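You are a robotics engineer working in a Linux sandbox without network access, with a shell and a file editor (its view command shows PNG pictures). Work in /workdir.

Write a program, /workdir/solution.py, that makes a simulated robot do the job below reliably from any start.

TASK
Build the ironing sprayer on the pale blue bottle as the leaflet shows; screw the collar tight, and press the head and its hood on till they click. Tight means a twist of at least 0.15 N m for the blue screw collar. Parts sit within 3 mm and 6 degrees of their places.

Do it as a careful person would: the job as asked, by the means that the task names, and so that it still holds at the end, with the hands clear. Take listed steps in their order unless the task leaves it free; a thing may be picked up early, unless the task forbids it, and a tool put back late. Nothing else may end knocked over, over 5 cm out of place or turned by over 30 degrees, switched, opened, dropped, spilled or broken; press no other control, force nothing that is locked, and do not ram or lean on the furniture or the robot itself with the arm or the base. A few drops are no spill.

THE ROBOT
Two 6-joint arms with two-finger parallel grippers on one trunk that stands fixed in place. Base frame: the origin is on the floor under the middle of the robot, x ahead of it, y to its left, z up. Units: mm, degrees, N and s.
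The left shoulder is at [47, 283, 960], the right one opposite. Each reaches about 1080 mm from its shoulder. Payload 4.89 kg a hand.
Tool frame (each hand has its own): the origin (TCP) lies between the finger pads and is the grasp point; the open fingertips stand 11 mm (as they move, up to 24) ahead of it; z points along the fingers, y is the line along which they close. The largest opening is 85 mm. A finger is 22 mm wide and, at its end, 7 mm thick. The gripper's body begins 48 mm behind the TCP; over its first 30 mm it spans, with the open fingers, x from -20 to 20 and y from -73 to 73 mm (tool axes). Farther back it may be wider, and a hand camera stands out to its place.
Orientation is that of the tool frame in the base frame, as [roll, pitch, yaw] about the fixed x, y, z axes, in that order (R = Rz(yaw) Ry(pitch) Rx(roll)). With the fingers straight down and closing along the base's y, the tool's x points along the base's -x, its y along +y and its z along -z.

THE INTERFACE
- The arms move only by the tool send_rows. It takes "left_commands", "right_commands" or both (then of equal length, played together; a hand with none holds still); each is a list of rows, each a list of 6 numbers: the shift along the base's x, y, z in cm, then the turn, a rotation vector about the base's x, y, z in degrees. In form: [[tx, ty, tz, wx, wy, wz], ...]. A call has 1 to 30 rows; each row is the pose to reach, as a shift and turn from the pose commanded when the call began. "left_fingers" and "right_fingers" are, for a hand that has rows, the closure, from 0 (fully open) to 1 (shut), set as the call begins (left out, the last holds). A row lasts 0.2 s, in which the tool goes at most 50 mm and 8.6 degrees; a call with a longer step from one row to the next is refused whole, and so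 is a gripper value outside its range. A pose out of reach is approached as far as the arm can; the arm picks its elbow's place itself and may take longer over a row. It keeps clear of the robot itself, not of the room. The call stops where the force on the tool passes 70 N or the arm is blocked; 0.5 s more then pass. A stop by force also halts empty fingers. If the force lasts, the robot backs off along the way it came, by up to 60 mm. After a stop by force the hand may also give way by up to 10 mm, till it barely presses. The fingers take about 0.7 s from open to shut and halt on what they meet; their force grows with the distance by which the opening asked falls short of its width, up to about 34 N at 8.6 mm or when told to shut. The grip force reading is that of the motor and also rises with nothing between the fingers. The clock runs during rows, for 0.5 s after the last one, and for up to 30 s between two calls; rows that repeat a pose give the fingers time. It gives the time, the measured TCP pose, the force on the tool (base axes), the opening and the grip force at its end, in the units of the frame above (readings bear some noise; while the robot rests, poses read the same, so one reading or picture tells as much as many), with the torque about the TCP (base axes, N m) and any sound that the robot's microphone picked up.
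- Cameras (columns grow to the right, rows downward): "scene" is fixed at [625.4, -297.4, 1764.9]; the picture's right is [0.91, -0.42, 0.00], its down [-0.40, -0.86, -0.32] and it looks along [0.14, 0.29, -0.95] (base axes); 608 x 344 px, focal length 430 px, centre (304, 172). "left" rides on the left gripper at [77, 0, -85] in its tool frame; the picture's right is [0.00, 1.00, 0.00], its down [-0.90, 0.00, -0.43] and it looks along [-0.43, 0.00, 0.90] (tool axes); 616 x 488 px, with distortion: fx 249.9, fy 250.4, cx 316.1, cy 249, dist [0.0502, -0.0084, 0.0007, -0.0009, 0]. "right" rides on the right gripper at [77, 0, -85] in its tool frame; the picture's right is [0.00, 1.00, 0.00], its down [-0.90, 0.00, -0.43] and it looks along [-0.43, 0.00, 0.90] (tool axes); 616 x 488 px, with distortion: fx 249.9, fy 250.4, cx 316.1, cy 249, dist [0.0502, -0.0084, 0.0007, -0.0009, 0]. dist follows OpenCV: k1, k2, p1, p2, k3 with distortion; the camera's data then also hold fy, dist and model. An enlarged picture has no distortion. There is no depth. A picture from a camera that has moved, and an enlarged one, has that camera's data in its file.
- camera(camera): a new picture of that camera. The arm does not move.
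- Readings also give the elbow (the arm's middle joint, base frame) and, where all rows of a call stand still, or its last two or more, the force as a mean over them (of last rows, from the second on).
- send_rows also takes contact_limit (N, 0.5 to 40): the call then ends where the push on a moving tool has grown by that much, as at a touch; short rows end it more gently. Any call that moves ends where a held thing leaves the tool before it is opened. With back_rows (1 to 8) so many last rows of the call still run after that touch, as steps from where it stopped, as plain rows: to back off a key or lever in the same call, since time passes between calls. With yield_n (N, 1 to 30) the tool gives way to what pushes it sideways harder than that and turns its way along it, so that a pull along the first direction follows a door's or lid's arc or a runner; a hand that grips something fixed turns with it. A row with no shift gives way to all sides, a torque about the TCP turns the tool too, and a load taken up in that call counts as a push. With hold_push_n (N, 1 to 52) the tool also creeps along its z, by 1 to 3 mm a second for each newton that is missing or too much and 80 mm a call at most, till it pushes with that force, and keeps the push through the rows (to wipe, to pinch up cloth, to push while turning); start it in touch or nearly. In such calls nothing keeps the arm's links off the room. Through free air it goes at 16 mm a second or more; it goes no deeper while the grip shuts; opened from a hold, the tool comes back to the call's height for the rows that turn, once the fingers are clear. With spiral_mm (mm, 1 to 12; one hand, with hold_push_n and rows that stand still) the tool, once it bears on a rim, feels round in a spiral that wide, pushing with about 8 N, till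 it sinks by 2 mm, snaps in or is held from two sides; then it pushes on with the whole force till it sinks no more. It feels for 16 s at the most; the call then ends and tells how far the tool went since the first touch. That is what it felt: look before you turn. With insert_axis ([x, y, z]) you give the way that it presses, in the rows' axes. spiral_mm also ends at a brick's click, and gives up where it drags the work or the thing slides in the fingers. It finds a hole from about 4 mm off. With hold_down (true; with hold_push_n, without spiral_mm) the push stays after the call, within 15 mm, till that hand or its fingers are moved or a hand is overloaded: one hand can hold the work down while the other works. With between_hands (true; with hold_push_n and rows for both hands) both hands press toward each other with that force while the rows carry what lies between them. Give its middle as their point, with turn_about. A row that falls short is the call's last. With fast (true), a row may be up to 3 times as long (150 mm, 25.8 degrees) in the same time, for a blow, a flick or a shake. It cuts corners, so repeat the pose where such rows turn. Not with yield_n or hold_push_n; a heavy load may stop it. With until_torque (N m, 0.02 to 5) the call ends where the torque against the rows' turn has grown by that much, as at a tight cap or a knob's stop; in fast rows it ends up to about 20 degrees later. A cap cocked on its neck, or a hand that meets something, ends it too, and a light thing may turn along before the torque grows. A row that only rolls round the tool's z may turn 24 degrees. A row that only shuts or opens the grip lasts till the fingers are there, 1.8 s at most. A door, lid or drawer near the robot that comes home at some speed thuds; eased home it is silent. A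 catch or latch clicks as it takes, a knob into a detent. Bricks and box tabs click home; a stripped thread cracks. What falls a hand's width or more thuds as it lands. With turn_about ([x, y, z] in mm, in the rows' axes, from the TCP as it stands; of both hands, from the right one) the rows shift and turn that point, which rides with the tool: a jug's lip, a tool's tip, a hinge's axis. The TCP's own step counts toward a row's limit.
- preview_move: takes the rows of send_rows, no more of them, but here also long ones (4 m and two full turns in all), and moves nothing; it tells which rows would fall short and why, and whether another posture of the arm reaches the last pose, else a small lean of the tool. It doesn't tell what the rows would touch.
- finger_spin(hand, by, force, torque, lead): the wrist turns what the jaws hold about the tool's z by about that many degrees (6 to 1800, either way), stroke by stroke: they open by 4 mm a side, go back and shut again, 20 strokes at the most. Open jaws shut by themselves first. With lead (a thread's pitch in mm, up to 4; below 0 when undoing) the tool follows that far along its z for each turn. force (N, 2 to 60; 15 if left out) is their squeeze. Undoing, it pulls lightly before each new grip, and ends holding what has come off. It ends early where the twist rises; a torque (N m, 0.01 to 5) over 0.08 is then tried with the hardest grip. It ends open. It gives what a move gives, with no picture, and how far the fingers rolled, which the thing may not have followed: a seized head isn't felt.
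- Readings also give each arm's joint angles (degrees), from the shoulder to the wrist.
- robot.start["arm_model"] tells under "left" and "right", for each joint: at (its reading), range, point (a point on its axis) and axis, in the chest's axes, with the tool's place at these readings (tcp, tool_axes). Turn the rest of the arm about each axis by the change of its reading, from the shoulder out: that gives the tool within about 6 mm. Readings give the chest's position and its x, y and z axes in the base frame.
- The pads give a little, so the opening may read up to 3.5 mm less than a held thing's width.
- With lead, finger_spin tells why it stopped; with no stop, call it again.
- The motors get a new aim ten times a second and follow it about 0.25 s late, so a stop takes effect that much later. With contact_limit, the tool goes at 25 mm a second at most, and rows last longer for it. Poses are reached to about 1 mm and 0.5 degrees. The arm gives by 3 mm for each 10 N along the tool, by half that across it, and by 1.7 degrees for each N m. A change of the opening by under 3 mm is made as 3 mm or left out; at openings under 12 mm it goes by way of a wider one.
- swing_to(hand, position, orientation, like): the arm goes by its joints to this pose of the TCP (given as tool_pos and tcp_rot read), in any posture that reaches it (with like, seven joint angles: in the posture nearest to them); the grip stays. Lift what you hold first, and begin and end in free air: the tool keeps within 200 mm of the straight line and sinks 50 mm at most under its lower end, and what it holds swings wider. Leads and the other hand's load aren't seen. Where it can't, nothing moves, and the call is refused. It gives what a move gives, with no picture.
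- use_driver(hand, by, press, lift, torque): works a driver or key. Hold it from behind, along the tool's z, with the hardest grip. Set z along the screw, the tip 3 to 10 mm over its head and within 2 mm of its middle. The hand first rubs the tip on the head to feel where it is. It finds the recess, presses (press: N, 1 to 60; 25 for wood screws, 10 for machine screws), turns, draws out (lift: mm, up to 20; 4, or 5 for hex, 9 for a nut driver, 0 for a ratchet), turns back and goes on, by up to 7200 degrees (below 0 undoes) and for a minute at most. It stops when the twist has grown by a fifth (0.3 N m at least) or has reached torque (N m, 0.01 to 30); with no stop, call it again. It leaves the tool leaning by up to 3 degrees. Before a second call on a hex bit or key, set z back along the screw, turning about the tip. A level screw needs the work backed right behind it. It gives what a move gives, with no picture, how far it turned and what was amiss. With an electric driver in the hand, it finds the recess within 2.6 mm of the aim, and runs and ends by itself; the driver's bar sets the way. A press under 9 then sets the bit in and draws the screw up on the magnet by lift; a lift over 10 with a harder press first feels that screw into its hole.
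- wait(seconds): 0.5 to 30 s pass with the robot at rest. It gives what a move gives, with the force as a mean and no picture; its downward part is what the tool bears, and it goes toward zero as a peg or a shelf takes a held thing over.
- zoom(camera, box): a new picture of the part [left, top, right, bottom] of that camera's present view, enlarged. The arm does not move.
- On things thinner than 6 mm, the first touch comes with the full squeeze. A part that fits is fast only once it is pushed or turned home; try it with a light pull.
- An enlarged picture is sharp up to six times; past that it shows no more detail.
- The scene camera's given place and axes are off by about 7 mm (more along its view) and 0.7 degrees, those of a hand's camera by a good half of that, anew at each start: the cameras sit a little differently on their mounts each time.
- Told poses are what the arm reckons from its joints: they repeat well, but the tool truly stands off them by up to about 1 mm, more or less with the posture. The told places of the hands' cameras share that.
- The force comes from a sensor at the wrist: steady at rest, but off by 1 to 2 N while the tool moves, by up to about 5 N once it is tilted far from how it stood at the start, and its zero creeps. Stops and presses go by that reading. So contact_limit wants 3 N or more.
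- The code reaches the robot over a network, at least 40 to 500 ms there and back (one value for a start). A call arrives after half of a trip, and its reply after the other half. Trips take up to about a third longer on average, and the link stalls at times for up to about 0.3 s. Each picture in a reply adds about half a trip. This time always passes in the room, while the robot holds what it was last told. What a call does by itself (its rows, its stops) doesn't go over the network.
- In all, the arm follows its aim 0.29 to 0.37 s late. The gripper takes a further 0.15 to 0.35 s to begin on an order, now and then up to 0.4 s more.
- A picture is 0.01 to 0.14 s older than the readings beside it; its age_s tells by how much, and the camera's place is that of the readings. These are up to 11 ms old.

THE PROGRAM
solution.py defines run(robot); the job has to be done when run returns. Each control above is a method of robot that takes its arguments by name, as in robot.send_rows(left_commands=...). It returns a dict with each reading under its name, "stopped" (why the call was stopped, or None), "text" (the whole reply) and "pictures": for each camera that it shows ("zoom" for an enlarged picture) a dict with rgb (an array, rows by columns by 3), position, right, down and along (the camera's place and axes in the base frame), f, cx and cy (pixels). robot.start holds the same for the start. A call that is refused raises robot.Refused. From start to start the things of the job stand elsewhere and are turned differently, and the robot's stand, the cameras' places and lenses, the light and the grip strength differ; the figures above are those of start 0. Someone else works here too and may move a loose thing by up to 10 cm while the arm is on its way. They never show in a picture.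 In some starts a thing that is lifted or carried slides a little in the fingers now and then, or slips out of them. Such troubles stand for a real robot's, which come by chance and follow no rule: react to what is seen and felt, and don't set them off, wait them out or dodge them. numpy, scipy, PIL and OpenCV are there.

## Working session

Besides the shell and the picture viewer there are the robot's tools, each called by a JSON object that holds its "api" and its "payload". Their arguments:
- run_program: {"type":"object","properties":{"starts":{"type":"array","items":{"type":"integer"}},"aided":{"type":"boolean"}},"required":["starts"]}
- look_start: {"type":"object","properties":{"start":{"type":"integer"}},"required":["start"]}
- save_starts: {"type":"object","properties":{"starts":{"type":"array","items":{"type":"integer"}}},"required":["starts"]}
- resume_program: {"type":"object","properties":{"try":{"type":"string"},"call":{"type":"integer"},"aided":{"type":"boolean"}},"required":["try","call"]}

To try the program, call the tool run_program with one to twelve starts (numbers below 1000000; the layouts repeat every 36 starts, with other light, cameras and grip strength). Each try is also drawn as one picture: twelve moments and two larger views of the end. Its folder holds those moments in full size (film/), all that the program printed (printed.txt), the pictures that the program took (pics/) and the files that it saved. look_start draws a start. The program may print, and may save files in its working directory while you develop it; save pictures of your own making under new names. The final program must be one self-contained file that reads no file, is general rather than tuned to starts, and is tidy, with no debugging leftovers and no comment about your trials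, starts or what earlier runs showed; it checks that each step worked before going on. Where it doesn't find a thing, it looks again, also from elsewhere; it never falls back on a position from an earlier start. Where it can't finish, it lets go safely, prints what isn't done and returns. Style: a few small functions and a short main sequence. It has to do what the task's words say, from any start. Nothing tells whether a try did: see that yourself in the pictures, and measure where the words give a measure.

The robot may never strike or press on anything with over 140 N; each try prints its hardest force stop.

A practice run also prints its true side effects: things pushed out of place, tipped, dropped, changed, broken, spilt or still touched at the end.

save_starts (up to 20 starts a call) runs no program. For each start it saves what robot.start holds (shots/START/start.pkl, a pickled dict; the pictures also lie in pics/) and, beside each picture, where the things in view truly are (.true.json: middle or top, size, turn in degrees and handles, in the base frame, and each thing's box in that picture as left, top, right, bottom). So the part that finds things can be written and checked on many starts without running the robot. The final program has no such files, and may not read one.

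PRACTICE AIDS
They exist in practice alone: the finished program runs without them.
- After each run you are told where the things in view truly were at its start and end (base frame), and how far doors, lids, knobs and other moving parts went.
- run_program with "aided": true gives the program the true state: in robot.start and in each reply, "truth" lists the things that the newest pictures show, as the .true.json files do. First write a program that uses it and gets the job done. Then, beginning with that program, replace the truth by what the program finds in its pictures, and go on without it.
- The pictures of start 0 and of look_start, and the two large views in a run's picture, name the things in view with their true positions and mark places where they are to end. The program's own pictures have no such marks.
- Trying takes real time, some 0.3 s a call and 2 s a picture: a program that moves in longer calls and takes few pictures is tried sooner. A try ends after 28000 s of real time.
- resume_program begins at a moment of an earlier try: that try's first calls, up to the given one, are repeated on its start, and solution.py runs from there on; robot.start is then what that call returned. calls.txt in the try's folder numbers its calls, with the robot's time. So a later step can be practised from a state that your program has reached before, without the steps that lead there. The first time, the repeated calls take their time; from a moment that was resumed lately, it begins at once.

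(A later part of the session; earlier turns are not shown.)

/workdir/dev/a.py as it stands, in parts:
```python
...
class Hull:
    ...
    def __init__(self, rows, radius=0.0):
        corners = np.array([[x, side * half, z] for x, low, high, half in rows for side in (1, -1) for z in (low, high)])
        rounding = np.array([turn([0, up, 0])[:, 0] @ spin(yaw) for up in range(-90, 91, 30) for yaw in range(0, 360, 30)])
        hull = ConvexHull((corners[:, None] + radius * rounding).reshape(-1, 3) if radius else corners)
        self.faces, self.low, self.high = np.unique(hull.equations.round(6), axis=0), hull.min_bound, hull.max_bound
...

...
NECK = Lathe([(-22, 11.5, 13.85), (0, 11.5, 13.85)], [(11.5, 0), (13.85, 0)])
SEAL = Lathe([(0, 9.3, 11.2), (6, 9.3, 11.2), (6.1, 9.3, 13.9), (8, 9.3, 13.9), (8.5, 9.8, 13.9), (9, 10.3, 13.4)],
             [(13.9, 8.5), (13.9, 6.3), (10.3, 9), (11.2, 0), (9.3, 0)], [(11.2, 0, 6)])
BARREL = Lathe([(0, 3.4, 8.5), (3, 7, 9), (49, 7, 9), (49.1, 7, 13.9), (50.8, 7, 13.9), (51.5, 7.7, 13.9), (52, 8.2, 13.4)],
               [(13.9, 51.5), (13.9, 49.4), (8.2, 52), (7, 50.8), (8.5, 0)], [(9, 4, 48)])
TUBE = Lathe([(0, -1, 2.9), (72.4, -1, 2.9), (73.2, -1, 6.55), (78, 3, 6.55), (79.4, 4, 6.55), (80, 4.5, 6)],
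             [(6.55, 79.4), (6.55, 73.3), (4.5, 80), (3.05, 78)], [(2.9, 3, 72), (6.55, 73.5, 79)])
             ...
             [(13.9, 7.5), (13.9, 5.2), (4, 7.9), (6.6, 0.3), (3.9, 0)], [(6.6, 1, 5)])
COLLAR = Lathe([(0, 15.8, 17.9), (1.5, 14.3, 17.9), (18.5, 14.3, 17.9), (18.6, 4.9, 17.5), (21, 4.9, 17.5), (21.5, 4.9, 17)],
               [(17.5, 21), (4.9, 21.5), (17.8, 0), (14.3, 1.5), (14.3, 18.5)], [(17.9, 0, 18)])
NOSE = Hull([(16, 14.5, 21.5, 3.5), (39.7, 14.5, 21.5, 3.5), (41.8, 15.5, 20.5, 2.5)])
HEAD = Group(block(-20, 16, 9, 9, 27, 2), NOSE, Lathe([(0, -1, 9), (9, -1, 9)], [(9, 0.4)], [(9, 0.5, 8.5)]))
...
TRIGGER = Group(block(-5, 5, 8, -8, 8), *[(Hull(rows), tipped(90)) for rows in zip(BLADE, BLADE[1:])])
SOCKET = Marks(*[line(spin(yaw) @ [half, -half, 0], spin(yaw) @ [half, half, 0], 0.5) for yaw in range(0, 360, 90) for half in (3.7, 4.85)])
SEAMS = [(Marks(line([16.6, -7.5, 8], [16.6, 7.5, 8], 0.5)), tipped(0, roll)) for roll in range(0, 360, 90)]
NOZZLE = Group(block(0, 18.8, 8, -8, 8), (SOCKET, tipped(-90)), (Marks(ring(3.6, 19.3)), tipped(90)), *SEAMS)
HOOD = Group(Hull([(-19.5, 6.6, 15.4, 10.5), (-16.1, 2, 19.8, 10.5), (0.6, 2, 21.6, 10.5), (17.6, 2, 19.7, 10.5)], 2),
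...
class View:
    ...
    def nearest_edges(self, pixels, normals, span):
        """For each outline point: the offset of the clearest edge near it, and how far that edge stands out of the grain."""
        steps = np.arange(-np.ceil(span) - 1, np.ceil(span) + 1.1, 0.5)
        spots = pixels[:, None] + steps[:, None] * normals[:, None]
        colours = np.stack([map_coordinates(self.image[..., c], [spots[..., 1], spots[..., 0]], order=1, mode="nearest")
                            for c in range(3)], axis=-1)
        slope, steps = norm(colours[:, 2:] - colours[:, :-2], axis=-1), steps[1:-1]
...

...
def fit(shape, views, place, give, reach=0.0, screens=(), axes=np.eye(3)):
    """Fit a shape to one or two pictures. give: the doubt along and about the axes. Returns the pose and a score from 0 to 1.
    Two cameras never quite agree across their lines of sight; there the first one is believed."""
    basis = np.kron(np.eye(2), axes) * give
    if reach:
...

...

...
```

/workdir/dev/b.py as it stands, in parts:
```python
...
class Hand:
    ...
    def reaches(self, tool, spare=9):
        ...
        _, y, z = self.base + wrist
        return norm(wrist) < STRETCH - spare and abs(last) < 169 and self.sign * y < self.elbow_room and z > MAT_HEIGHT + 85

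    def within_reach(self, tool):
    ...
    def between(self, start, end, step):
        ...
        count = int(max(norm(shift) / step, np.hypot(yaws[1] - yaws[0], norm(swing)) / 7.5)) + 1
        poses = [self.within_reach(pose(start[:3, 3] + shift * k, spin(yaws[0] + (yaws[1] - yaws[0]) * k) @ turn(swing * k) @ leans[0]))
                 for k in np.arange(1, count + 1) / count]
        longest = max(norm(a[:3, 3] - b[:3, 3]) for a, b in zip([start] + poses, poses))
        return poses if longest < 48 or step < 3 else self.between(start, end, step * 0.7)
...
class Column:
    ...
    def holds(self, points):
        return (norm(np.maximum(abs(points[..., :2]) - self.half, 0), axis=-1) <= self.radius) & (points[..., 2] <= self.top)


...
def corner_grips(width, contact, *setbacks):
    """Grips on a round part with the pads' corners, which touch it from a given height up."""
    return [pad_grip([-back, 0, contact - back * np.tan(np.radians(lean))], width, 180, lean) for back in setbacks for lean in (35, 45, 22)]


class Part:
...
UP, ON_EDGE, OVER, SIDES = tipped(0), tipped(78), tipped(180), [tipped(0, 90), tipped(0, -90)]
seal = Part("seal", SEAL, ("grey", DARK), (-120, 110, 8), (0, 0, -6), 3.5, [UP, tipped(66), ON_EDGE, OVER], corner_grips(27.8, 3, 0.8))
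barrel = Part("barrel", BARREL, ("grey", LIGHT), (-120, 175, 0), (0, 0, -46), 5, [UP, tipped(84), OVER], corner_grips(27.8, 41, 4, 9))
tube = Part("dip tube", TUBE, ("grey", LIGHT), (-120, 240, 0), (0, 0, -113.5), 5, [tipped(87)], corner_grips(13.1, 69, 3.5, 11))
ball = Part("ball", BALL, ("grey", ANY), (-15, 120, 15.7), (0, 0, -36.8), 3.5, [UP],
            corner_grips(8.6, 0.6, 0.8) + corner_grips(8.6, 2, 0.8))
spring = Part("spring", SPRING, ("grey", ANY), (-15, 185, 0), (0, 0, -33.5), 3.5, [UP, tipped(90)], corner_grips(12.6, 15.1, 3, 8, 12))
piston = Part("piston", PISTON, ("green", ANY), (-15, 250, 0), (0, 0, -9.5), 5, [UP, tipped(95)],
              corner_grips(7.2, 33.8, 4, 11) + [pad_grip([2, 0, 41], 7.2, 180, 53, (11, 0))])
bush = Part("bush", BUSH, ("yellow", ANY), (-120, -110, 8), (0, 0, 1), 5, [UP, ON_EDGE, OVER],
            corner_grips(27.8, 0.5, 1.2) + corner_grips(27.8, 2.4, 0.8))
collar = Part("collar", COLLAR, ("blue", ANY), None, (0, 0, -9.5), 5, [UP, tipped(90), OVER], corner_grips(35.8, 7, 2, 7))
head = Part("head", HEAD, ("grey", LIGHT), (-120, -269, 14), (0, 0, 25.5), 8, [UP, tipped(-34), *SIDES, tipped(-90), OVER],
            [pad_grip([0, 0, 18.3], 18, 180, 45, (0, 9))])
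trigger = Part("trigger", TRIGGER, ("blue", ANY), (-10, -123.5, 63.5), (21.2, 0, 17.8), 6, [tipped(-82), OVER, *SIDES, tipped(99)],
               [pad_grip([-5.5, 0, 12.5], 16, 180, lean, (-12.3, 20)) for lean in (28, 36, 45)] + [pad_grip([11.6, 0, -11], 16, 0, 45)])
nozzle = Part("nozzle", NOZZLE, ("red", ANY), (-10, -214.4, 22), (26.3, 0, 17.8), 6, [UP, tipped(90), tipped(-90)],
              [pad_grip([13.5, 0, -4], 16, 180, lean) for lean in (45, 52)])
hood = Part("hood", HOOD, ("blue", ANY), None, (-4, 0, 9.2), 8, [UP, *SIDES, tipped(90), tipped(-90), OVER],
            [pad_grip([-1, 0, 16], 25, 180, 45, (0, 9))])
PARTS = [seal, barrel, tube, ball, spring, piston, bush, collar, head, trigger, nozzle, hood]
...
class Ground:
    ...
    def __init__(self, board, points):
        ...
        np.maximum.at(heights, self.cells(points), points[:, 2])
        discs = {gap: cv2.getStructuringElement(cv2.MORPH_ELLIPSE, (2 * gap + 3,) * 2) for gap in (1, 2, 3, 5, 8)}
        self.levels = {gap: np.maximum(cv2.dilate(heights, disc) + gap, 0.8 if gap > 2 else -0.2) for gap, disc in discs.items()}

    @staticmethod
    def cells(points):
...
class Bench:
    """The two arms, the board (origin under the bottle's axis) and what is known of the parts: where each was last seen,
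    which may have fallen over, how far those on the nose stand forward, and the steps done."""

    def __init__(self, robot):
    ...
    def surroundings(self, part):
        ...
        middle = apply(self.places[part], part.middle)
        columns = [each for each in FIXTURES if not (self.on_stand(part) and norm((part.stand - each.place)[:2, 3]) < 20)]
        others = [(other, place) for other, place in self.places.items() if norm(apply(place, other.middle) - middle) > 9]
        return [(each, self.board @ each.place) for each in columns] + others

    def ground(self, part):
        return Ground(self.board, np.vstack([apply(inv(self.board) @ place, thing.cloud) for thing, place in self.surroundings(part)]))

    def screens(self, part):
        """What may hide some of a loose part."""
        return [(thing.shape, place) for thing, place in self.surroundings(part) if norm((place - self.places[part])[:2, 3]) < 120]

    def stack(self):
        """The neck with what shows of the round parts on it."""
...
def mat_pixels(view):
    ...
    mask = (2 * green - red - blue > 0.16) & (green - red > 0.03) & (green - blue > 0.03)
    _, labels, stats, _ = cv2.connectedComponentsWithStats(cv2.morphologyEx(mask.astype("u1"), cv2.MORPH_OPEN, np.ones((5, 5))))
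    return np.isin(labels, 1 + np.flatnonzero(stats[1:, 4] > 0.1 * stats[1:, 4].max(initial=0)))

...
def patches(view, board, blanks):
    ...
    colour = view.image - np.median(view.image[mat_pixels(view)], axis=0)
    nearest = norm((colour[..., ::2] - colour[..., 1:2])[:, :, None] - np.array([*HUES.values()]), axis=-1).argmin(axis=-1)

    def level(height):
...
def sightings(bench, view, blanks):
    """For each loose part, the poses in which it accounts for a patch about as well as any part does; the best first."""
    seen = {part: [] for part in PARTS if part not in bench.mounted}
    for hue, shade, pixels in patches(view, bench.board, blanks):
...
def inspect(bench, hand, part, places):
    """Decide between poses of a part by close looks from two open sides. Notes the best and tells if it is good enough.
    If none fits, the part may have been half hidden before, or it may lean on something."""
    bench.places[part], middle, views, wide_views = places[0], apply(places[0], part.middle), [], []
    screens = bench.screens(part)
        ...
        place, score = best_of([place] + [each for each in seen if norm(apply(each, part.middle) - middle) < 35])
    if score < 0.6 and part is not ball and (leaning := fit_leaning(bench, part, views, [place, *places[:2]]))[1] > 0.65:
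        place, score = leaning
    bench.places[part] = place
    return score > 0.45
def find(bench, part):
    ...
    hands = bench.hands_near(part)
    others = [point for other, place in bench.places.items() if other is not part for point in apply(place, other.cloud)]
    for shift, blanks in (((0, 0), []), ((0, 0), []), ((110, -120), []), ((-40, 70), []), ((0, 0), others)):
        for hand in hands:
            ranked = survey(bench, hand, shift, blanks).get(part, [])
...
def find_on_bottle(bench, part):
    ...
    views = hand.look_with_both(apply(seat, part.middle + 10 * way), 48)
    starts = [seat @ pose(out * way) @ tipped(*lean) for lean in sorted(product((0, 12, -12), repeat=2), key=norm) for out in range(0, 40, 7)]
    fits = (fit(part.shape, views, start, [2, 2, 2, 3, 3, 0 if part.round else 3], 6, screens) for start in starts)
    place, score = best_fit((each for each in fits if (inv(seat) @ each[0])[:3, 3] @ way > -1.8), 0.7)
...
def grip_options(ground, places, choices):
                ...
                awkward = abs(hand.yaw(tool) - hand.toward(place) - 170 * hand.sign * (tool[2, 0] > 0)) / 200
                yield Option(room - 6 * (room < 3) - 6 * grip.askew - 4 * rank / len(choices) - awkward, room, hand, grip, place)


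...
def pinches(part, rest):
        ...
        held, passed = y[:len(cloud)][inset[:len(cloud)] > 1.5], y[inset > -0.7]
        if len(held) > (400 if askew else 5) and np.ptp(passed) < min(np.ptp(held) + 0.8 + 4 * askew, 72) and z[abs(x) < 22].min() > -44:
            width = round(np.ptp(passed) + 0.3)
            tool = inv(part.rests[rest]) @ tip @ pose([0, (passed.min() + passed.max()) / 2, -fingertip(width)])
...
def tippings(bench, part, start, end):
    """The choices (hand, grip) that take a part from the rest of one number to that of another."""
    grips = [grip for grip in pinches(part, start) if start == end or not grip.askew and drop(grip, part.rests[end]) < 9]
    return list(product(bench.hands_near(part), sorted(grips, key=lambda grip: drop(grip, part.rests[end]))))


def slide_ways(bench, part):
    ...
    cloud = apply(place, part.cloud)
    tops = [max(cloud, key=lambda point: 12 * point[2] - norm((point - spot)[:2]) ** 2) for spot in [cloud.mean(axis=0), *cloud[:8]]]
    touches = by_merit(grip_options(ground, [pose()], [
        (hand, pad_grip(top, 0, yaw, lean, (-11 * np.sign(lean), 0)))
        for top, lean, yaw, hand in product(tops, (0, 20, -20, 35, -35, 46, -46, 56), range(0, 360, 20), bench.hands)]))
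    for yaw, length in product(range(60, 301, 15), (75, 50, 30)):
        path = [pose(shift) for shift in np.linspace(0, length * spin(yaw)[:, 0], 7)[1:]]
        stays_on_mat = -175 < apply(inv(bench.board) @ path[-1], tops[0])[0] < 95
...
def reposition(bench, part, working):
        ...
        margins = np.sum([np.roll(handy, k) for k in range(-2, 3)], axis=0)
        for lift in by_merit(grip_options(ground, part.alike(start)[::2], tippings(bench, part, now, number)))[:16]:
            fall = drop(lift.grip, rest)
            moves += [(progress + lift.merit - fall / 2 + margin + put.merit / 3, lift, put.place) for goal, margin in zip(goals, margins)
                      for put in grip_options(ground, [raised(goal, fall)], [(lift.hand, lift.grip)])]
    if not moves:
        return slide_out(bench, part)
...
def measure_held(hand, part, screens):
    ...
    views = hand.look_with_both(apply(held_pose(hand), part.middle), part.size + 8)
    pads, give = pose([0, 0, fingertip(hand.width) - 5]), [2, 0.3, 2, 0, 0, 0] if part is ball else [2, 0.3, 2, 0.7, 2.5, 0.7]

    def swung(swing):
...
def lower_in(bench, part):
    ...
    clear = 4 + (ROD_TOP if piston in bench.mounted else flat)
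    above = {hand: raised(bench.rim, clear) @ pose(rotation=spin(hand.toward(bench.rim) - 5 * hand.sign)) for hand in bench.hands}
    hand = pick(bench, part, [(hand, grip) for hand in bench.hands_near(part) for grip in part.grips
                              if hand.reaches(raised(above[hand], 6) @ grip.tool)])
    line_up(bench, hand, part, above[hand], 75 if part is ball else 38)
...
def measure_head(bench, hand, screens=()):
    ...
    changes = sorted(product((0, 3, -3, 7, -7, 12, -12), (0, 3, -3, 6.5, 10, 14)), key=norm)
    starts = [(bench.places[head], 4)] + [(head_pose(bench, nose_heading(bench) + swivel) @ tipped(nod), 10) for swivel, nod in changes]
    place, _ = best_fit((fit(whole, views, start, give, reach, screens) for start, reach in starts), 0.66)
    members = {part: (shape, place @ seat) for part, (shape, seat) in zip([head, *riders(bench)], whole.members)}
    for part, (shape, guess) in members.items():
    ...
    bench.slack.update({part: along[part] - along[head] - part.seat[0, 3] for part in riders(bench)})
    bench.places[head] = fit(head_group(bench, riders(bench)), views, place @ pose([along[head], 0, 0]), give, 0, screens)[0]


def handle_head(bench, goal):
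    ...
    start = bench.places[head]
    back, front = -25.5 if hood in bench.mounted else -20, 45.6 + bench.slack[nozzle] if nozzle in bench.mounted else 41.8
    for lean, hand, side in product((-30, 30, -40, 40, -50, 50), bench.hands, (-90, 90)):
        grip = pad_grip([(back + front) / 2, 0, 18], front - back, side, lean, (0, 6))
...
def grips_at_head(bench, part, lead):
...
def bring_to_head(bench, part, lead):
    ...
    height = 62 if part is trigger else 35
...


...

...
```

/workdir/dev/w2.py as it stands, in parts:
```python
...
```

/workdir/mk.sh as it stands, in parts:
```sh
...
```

```bash
cd /workdir; cp dev/a.py dev/a_v6.py; cp dev/b.py dev/b_v6.py
python - <<'P'
def sub(path,pairs):
    s=open(path).read()
    for a,b in pairs:
        assert s.count(a)==1,(s.count(a),a)
        s=s.replace(a,b)
    open(path,'w').write(s)
sub('dev/a.py',[
("""        corners = np.array([[x, side * half, z] for x, low, high, half in rows for side in (1, -1) for z in (low, high)])
        rounding = np.array([turn([0, up, 0])[:, 0] @ spin(yaw) for up in range(-90, 91, 30) for yaw in range(0, 360, 30)])
""","""        corners = np.array([[x, y, z] for x, low, high, half in rows for y in (half, -half) for z in (low, high)])
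        rounding = np.array([turn([0, up, 0])[:, 0] @ spin(yaw)
                             for up in range(-90, 91, 30) for yaw in range(0, 360, 30)])
"""),
("""SEAL = Lathe([(0, 9.3, 11.2), (6, 9.3, 11.2), (6.1, 9.3, 13.9), (8, 9.3, 13.9), (8.5, 9.8, 13.9), (9, 10.3, 13.4)],
""","""SEAL = Lathe([(0, 9.3, 11.2), (6, 9.3, 11.2), (6.1, 9.3, 13.9), (8, 9.3, 13.9), (8.5, 9.8, 13.9), (9, 10.3, 13.4)],
"""),
("""BARREL = Lathe([(0, 3.4, 8.5), (3, 7, 9), (49, 7, 9), (49.1, 7, 13.9), (50.8, 7, 13.9), (51.5, 7.7, 13.9), (52, 8.2, 13.4)],
""","""BARREL = Lathe([(0, 3.4, 8.5), (3, 7, 9), (49, 7, 9), (49.1, 7, 13.9), (50.8, 7, 13.9), (51.5, 7.7, 13.9),
                (52, 8.2, 13.4)],
"""),
("""COLLAR = Lathe([(0, 15.8, 17.9), (1.5, 14.3, 17.9), (18.5, 14.3, 17.9), (18.6, 4.9, 17.5), (21, 4.9, 17.5), (21.5, 4.9, 17)],
""","""COLLAR = Lathe([(0, 15.8, 17.9), (1.5, 14.3, 17.9), (18.5, 14.3, 17.9), (18.6, 4.9, 17.5), (21, 4.9, 17.5),
                (21.5, 4.9, 17)],
"""),
("""SOCKET = Marks(*[line(spin(yaw) @ [half, -half, 0], spin(yaw) @ [half, half, 0], 0.5) for yaw in range(0, 360, 90) for half in (3.7, 4.85)])
""","""SOCKET = Marks(*[line(spin(yaw) @ [half, -half, 0], spin(yaw) @ [half, half, 0], 0.5)
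                 for yaw in range(0, 360, 90) for half in (3.7, 4.85)])
"""),
('''        """For each outline point: the offset of the clearest edge near it, and how far that edge stands out of the grain."""
''','''        """For each outline point: the offset of the clearest edge near it, and how far that stands out of the grain."""
'''),
('''        colours = np.stack([map_coordinates(self.image[..., c], [spots[..., 1], spots[..., 0]], order=1, mode="nearest")
''','''        colours = np.stack([map_coordinates(self.image[..., c], [spots[..., 1], spots[..., 0]], order=1, mode="nearest")
'''),
('''    """Fit a shape to one or two pictures. give: the doubt along and about the axes. Returns the pose and a score from 0 to 1.
    Two cameras never quite agree across their lines of sight; there the first one is believed."""
''','''    """Fit a shape to one or two pictures; give is the doubt along and about the axes. Returns the pose and a score
    from 0 to 1. Two cameras never quite agree across their lines of sight; there the first one is believed."""
'''),
])
sub('dev/b.py',[
("""        return norm(wrist) < STRETCH - spare and abs(last) < 169 and self.sign * y < self.elbow_room and z > MAT_HEIGHT + 85
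""","""        is_clear = self.sign * y < self.elbow_room and z > MAT_HEIGHT + 85
        return is_clear and norm(wrist) < STRETCH - spare and abs(last) < 169
"""),
("""        poses = [self.within_reach(pose(start[:3, 3] + shift * k, spin(yaws[0] + (yaws[1] - yaws[0]) * k) @ turn(swing * k) @ leans[0]))
                 for k in np.arange(1, count + 1) / count]
""","""        poses = [pose(start[:3, 3] + shift * k, spin(np.interp(k, (0, 1), yaws)) @ turn(swing * k) @ leans[0])
                 for k in np.arange(1, count + 1) / count]
        poses = [self.within_reach(each) for each in poses]
"""),
("""        return (norm(np.maximum(abs(points[..., :2]) - self.half, 0), axis=-1) <= self.radius) & (points[..., 2] <= self.top)
""","""        outside = norm(np.maximum(abs(points[..., :2]) - self.half, 0), axis=-1)
        return (outside <= self.radius) & (points[..., 2] <= self.top)
"""),
("""    return [pad_grip([-back, 0, contact - back * np.tan(np.radians(lean))], width, 180, lean) for back in setbacks for lean in (35, 45, 22)]
""","""    return [pad_grip([-back, 0, contact - back * np.tan(np.radians(lean))], width, 180, lean)
            for back in setbacks for lean in (35, 45, 22)]
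"""),
("""(0, 0, -6), 3.5, [UP, tipped(66), ON_EDGE, OVER], corner_grips(27.8, 3, 0.8))
""","""(0, 0, -6), 3.5,
            [UP, tipped(66), ON_EDGE, OVER], corner_grips(27.8, 3, 0.8))
"""),
("""(0, 0, -46), 5, [UP, tipped(84), OVER], corner_grips(27.8, 41, 4, 9))
""","""(0, 0, -46), 5,
              [UP, tipped(84), OVER], corner_grips(27.8, 41, 4, 9))
"""),
("""(0, 0, -113.5), 5, [tipped(87)], corner""","""(0, 0, -113.5), 5,
            [tipped(87)], corner"""),
("""(0, 0, -36.8), 3.5, [UP],
            corner""","""(0, 0, -36.8), 3.5,
            [UP], corner"""),
("""(0, 0, -33.5), 3.5, [UP, tipped(90)], corner""","""(0, 0, -33.5), 3.5,
              [UP, tipped(90)], corner"""),
("""(0, 0, -9.5), 5, [UP, tipped(95)],
              corner""","""(0, 0, -9.5), 5,
              [UP, tipped(95)], corner"""),
("""(0, 0, 1), 5, [UP, ON_EDGE, OVER],
            corner""","""(0, 0, 1), 5,
            [UP, ON_EDGE, OVER], corner"""),
("""(0, 0, -9.5), 5, [UP, tipped(90), OVER], corner""","""(0, 0, -9.5), 5,
              [UP, tipped(90), OVER], corner"""),
("""(0, 0, 25.5), 8, [UP, tipped(-34), *SIDES, tipped(-90), OVER],
            [pad""","""(0, 0, 25.5), 8,
            [UP, tipped(-34), *SIDES, tipped(-90), OVER], [pad"""),
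("""(21.2, 0, 17.8), 6, [tipped(-82), OVER, *SIDES, tipped(99)],
               [pad_grip([-5.5, 0, 12.5], 16, 180, lean, (-12.3, 20)) for lean in (28, 36, 45)] + [pad_grip([11.6, 0, -11], 16, 0, 45)])
""","""(21.2, 0, 17.8), 6,
               [tipped(-82), OVER, *SIDES, tipped(99)],
               [pad_grip([-5.5, 0, 12.5], 16, 180, lean, (-12.3, 20)) for lean in (28, 36, 45)]
               + [pad_grip([11.6, 0, -11], 16, 0, 45)])
"""),
("""(26.3, 0, 17.8), 6, [UP, tipped(90), tipped(-90)],
              [pad""","""(26.3, 0, 17.8), 6,
              [UP, tipped(90), tipped(-90)], [pad"""),
("""(-4, 0, 9.2), 8, [UP, *SIDES, tipped(90), tipped(-90), OVER],
            [pad""","""(-4, 0, 9.2), 8,
            [UP, *SIDES, tipped(90), tipped(-90), OVER], [pad"""),
("""        discs = {gap: cv2.getStructuringElement(cv2.MORPH_ELLIPSE, (2 * gap + 3,) * 2) for gap in (1, 2, 3, 5, 8)}
        self.levels = {gap: np.maximum(cv2.dilate(heights, disc) + gap, 0.8 if gap > 2 else -0.2) for gap, disc in discs.items()}
""","""        discs = {gap: cv2.getStructuringElement(cv2.MORPH_ELLIPSE, (2 * gap + 3,) * 2) for gap in (1, 2, 3, 5, 8)}
        self.levels = {gap: np.maximum(cv2.dilate(heights, disc) + gap, 0.8 if gap > 2 else -0.2)
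                       for gap, disc in discs.items()}
"""),
('''    """The two arms, the board (origin under the bottle's axis) and what is known of the parts: where each was last seen,
    which may have fallen over, how far those on the nose stand forward, and the steps done."""
''','''    """The two arms, the board (origin under the bottle's axis) and what is known of the parts: where each was last
    seen, which may have fallen over, how far those on the nose stand forward, and the steps done."""
'''),
("""        columns = [each for each in FIXTURES if not (self.on_stand(part) and norm((part.stand - each.place)[:2, 3]) < 20)]
        others = [(other, place) for other, place in self.places.items() if norm(apply(place, other.middle) - middle) > 9]
""","""        columns = [each for each in FIXTURES
                   if not (self.on_stand(part) and norm((part.stand - each.place)[:2, 3]) < 20)]
        others = [(other, place) for other, place in self.places.items()
                  if norm(apply(place, other.middle) - middle) > 9]
"""),
("""        return Ground(self.board, np.vstack([apply(inv(self.board) @ place, thing.cloud) for thing, place in self.surroundings(part)]))
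""","""        clouds = [apply(inv(self.board) @ place, thing.cloud) for thing, place in self.surroundings(part)]
        return Ground(self.board, np.vstack(clouds))
"""),
("""        return [(thing.shape, place) for thing, place in self.surroundings(part) if norm((place - self.places[part])[:2, 3]) < 120]
""","""        return [(thing.shape, place) for thing, place in self.surroundings(part)
                if norm((place - self.places[part])[:2, 3]) < 120]
"""),
("""    _, labels, stats, _ = cv2.connectedComponentsWithStats(cv2.morphologyEx(mask.astype("u1"), cv2.MORPH_OPEN, np.ones((5, 5))))
""","""    mask = cv2.morphologyEx(mask.astype("u1"), cv2.MORPH_OPEN, np.ones((5, 5)))
    _, labels, stats, _ = cv2.connectedComponentsWithStats(mask)
"""),
("""    nearest = norm((colour[..., ::2] - colour[..., 1:2])[:, :, None] - np.array([*HUES.values()]), axis=-1).argmin(axis=-1)
""","""    hues = colour[..., ::2] - colour[..., 1:2]
    nearest = norm(hues[:, :, None] - np.array([*HUES.values()]), axis=-1).argmin(axis=-1)
"""),
('''    """For each loose part, the poses in which it accounts for a patch about as well as any part does; the best first."""
''','''    """For each loose part, the poses in which it accounts for a patch about as well as any part does; best first."""
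'''),
('''    """Decide between poses of a part by close looks from two open sides. Notes the best and tells if it is good enough.
    If none fits, the part may have been half hidden before, or it may lean on something."""
''','''    """Decide between poses of a part by close looks from two open sides. Notes the best and tells if it will do.
    If none fits, the part may have been half hidden before, or it may lean on something."""
'''),
("""    if score < 0.6 and part is not ball and (leaning := fit_leaning(bench, part, views, [place, *places[:2]]))[1] > 0.65:
        place, score = leaning
""","""    if score < 0.6 and part is not ball:
        leaning = fit_leaning(bench, part, views, [place, *places[:2]])
        place, score = leaning if leaning[1] > 0.65 else (place, score)
"""),
("""    others = [point for other, place in bench.places.items() if other is not part for point in apply(place, other.cloud)]
""","""    others = [point for other, place in bench.places.items() if other is not part
              for point in apply(place, other.cloud)]
"""),
("""    starts = [seat @ pose(out * way) @ tipped(*lean) for lean in sorted(product((0, 12, -12), repeat=2), key=norm) for out in range(0, 40, 7)]
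""","""    leans = sorted(product((0, 12, -12), repeat=2), key=norm)
    starts = [seat @ pose(out * way) @ tipped(*lean) for lean in leans for out in range(0, 40, 7)]
"""),
("""                yield Option(room - 6 * (room < 3) - 6 * grip.askew - 4 * rank / len(choices) - awkward, room, hand, grip, place)
""","""                merit = room - 6 * (room < 3) - 6 * grip.askew - 4 * rank / len(choices) - awkward
                yield Option(merit, room, hand, grip, place)
"""),
("""        if len(held) > (400 if askew else 5) and np.ptp(passed) < min(np.ptp(held) + 0.8 + 4 * askew, 72) and z[abs(x) < 22].min() > -44:
""","""        is_firm = len(held) > (400 if askew else 5) and np.ptp(passed) < np.ptp(held) + 0.8 + 4 * askew
        if is_firm and np.ptp(passed) < 72 and z[abs(x) < 22].min() > -44:
"""),
("""    grips = [grip for grip in pinches(part, start) if start == end or not grip.askew and drop(grip, part.rests[end]) < 9]
""","""    grips = [grip for grip in pinches(part, start)
             if start == end or not grip.askew and drop(grip, part.rests[end]) < 9]
"""),
("""    tops = [max(cloud, key=lambda point: 12 * point[2] - norm((point - spot)[:2]) ** 2) for spot in [cloud.mean(axis=0), *cloud[:8]]]
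    touches = by_merit(grip_options(ground, [pose()], [
        (hand, pad_grip(top, 0, yaw, lean, (-11 * np.sign(lean), 0)))
        for top, lean, yaw, hand in product(tops, (0, 20, -20, 35, -35, 46, -46, 56), range(0, 360, 20), bench.hands)]))
""","""    tops = [max(cloud, key=lambda point: 12 * point[2] - norm((point - spot)[:2]) ** 2)
            for spot in [cloud.mean(axis=0), *cloud[:8]]]
    choices = [(hand, pad_grip(top, 0, yaw, lean, (-11 * np.sign(lean), 0))) for top, lean, yaw, hand
               in product(tops, (0, 20, -20, 35, -35, 46, -46, 56), range(0, 360, 20), bench.hands)]
    touches = by_merit(grip_options(ground, [pose()], choices))
"""),
("""        for lift in by_merit(grip_options(ground, part.alike(start)[::2], tippings(bench, part, now, number)))[:16]:
            fall = drop(lift.grip, rest)
            moves += [(progress + lift.merit - fall / 2 + margin + put.merit / 3, lift, put.place) for goal, margin in zip(goals, margins)
""","""        for lift in by_merit(grip_options(ground, part.alike(start)[::2], tippings(bench, part, now, number)))[:16]:
            fall = drop(lift.grip, rest)
            moves += [(progress + lift.merit - fall / 2 + margin + put.merit / 3, lift, put.place)
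                      for goal, margin in zip(goals, margins)
"""),
("""    pads, give = pose([0, 0, fingertip(hand.width) - 5]), [2, 0.3, 2, 0, 0, 0] if part is ball else [2, 0.3, 2, 0.7, 2.5, 0.7]
""","""    pads = pose([0, 0, fingertip(hand.width) - 5])
    give = [2, 0.3, 2, 0, 0, 0] if part is ball else [2, 0.3, 2, 0.7, 2.5, 0.7]
"""),
("""    above = {hand: raised(bench.rim, clear) @ pose(rotation=spin(hand.toward(bench.rim) - 5 * hand.sign)) for hand in bench.hands}
""","""    above = {hand: raised(bench.rim, clear) @ pose(rotation=spin(hand.toward(bench.rim) - 5 * hand.sign))
             for hand in bench.hands}
"""),
("""    starts = [(bench.places[head], 4)] + [(head_pose(bench, nose_heading(bench) + swivel) @ tipped(nod), 10) for swivel, nod in changes]
""","""    starts = [(bench.places[head], 4)]
    starts += [(head_pose(bench, nose_heading(bench) + swivel) @ tipped(nod), 10) for swivel, nod in changes]
"""),
("""    bench.places[head] = fit(head_group(bench, riders(bench)), views, place @ pose([along[head], 0, 0]), give, 0, screens)[0]
""","""    place = place @ pose([along[head], 0, 0])
    bench.places[head], _ = fit(head_group(bench, riders(bench)), views, place, give, 0, screens)
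"""),
("""    back, front = -25.5 if hood in bench.mounted else -20, 45.6 + bench.slack[nozzle] if nozzle in bench.mounted else 41.8
""","""    back = -25.5 if hood in bench.mounted else -20
    front = 45.6 + bench.slack[nozzle] if nozzle in bench.mounted else 41.8
"""),
("""    behind, start = [grip for grip in part.grips if grip.tool[0, 2] > 0], bench.seat(head) @ part.seat @ pose(lead)
""","""    behind, start = [grip for grip in part.grips if grip.tool[0, 2] > 0], bench.seat(head) @ part.seat @ pose(lead)
"""),
("""    hand = pick(bench, part, grips_at_head(bench, part, lead), lambda hand: set_straight(bench, working_heading(bench, hand), 4.5))
""","""    hand = pick(bench, part, grips_at_head(bench, part, lead),
                prepare=lambda hand: set_straight(bench, working_heading(bench, hand), 4.5))
"""),
])
s=open('dev/b.py').read()
s=s[:s.index("def succeeds(robot")]+'''def succeeds(action, *arguments):
    """Try an action and tell whether it came out well."""
    try:
        action(*arguments)
    except InPlace:
        pass
    except Exception as trouble:
        print("Trouble:", trouble)
        return False
    return True


def build(bench):
    """Take the steps in their order; one that fails is tried again from a clear start. Returns the steps left."""
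    troubles = Counter()
    while (todo := [step for step in STEPS if step not in bench.done]) and troubles[todo[0]] < TRIES:
        step = todo[0]
        if succeeds(step.action, bench, step.part):
            bench.done.append(step)
            continue
        troubles[step] += 1
        if troubles[step] > 1:
            bench.upset.add(step.part)
        if not succeeds(stand_back, bench, troubles[step] % 3 == 0):
            succeeds(stand_back, bench, troubles[step] % 3 == 0)
    return todo


def run(robot):
    bench = Bench(robot)
    left_over = build(bench) if succeeds(find_board, bench) else STEPS
    succeeds(stand_back, bench, True)
    print("Not done: " + "; ".join(step.name for step in left_over) if left_over else "The sprayer is built.")
'''
s=s.replace('''Step("set the head straight", square_up, head)]
''','''Step("set the head straight", square_up, head)]
TRIES = 9
''')
open('dev/b.py','w').write(s)
P
cat dev/a.py dev/b.py | awk 'length($0)>120{print NR": "length($0)": "$0}'
```

```text
1432: 124:     """The tool pose that holds the part at an offset from its place on the head; tipped back where the arm is too short."""
1467: 121:     """Slide the trigger or the nozzle along the nose in stages. Where it catches the bottle tips: back off and aim anew.
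```

```bash
cd /workdir
python - <<'P'
def sub(path,pairs):
    s=open(path).read()
    for a,b in pairs:
        assert a in s,(path,a)
        s=s.replace(a,b)
    open(path,'w').write(s)
sub('dev/b.py',[
('"""The tool pose that holds the part at an offset from its place on the head; tipped back where the arm is too short."""','"""The tool pose that holds the part at an offset from its place on the head; tipped back if the arm is short."""'),
('''"""Slide the trigger or the nozzle along the nose in stages. Where it catches the bottle tips: back off and aim anew.
    Once the part is on the nose, the head gives way about its foot and takes on the part's attitude."""''','''"""Slide the trigger or the nozzle along the nose in stages. Where it catches, the bottle tips: back off and aim
    anew. Once the part is on the nose, the head gives way about its foot and takes on the part's attitude."""'''),
])
for f in ('dev/x5.py','dev/x6.py'):
    s=open(f).read()
    s=s.replace('def work(robot,bench):','def build(bench):').replace('succeeds(robot,','succeeds(').replace("if step.part in (barrel,piston,head): return\n    print('end')","if step.part in (barrel,piston,head): break\n    return skipped")
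    s=s[:s.index('def succeeds(')]+s[s.index('    return True\n',s.index('def succeeds('))+16:]
    open(f,'w').write(s)
open('dev/dbg.py','a').write('''
def succeeds(action,*a):
    try: action(*a)
    except InPlace: log('@@ in place')
    except Exception as t:
        if 'too many calls' in str(t): raise
        log('@@ trouble',str(t)[:90])
        if not isinstance(t,Trouble): log(traceback.format_exc()); print('EXC',repr(t)[:90])
        return False
    return True
''')
open('dev/w.py','w').write("def go_on(b): print([s.name for s in build(b)]); stand_back(b,True)\n")
open('dev/w2.py','w').write("def go_on(b):\n    b.upset.add(next(s.part for s in STEPS if s not in b.done)); print([s.name for s in build(b)]); stand_back(b,True)\n")
P
tail -22 dev/x5.py; ./mk.sh; cat dev/a.py dev/b.py > solution.py; python -c "
import ast,builtins
src=open('solution.py').read(); t=ast.parse(src)
names={n.id for n in ast.walk(t) if isinstance(n,ast.Name) and isinstance(n.ctx,ast.Load)}|{n.attr for n in ast.walk(t) if isinstance(n,ast.Attribute)}
defs=[n.name for n in ast.walk(t) if isinstance(n,(ast.FunctionDef,ast.ClassDef))]+[n.id for n in ast.walk(t) if isinstance(n,ast.Name) and isinstance(n.ctx,ast.Store)]+[a.asname or a.name for n in ast.walk(t) if isinstance(n,(ast.Import,ast.ImportFrom)) for a in n.names]
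print('unused',sorted(set(defs)-names))
args={a.arg for n in ast.walk(t) if isinstance(n,ast.arguments) for a in n.args+n.kwonlyargs+[x for x in (n.vararg,n.kwarg) if x]}
print('undefined',sorted({n.id for n in ast.walk(t) if isinstance(n,ast.Name)}-set(defs)-args-set(dir(builtins))))
"; time python dev/dry.py 4 8 | grep -v 'bottle [1689]\|reach [45]' | tail -20; sed -n 370,380p solution.py
```

```text
    except Trouble: pass
    hand.robot.wait(seconds=1.5); hand.open_to(0); hand.open_to(20)
    hand.robot.camera(camera='scene'); tr(name)
    raise Trouble('dropped on purpose')
def build(bench):
    RNG[0]=np.random.default_rng(int(abs(bench.left.mount[:3,3]).sum()*1e4))
    DROPS.update(PARTS[k] for k in [*RNG[0].choice(8,2,replace=False,p=np.array([1.5,1,1,1.5,1,1,1.5,1.5])/10),*(8+RNG[0].choice(4,2,replace=False))])
    log('@@ plan',[p.name for p in DROPS]); troubles=Counter(); skipped=[]
    while todo:=[step for step in STEPS if step not in bench.done and step not in skipped]:
        step=todo[0]
        if succeeds(step.action,bench,step.part):
            bench.done.append(step)
            if troubles[step]: log(f'@@ OK {step.name} after {troubles[step]} c{CALLS[0]}')
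            continue
        troubles[step]+=1
        if troubles[step]>1: bench.upset.add(step.part)
        any(succeeds(stand_back,bench,troubles[step]%3==0) for _ in range(2))
        if troubles[step]==4:
            log(f'@@ FAILED {step.name} c{CALLS[0]}'); print('FAILED',step.name); skipped.append(step)
            any(succeeds(stand_back,bench,True) for _ in range(2))
            if step.part in (barrel,piston,head): break
    return skipped
unused ['_', '__init__', 'run']
undefined ['trouble']
    tried = []
    for each in fits:
        tried.append(each)
        if each[1] > enough:
            break
    return max(tried, key=lambda each: each[1], default=(None, 0))


# ---------------------------------------------------------------- the arms

STRETCH = 812Traceback (most recent call last):
  File "/workdir/dev/dry.py", line 100, in <module>
    for s in map(int,sys.argv[1:]): one(s)
                                    ~~~^^^
  File "/workdir/dev/dry.py", line 96, in one
    r,b=make(s); OUT.clear(); t=time.time(); work(r,b)
                                             ^^^^
NameError: name 'work' is not defined

real	0m2.283s
user	0m2.863s
sys	0m0.313s
```

```bash
cd /workdir; sed -i 's/work(r,b)/print(build(b))/' dev/dry.py; grep -n 'succeeds' dev/dry.py; time python dev/dry.py 4 8 | grep -v 'bottle [1689]\|reach [45]' | tail -20; cp solution.py dev/final1.py
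```

```text
20:        names=[n for n in names if n not in('play','move','travel','succeeds','work','run','<module>','one','glide','settle')]
[]
4 [885. 100.] tri:R2r8 hoo:Rpr8 calls 350 14s
[]
8 [935.  50.] spr:R7r3 tri:R2r8 hoo:Rpr8 calls 357 8s
     reach 3 carry_to<line_up<lower_in<build
real	0m24.562s
user	0m25.365s
sys	0m0.314s
```

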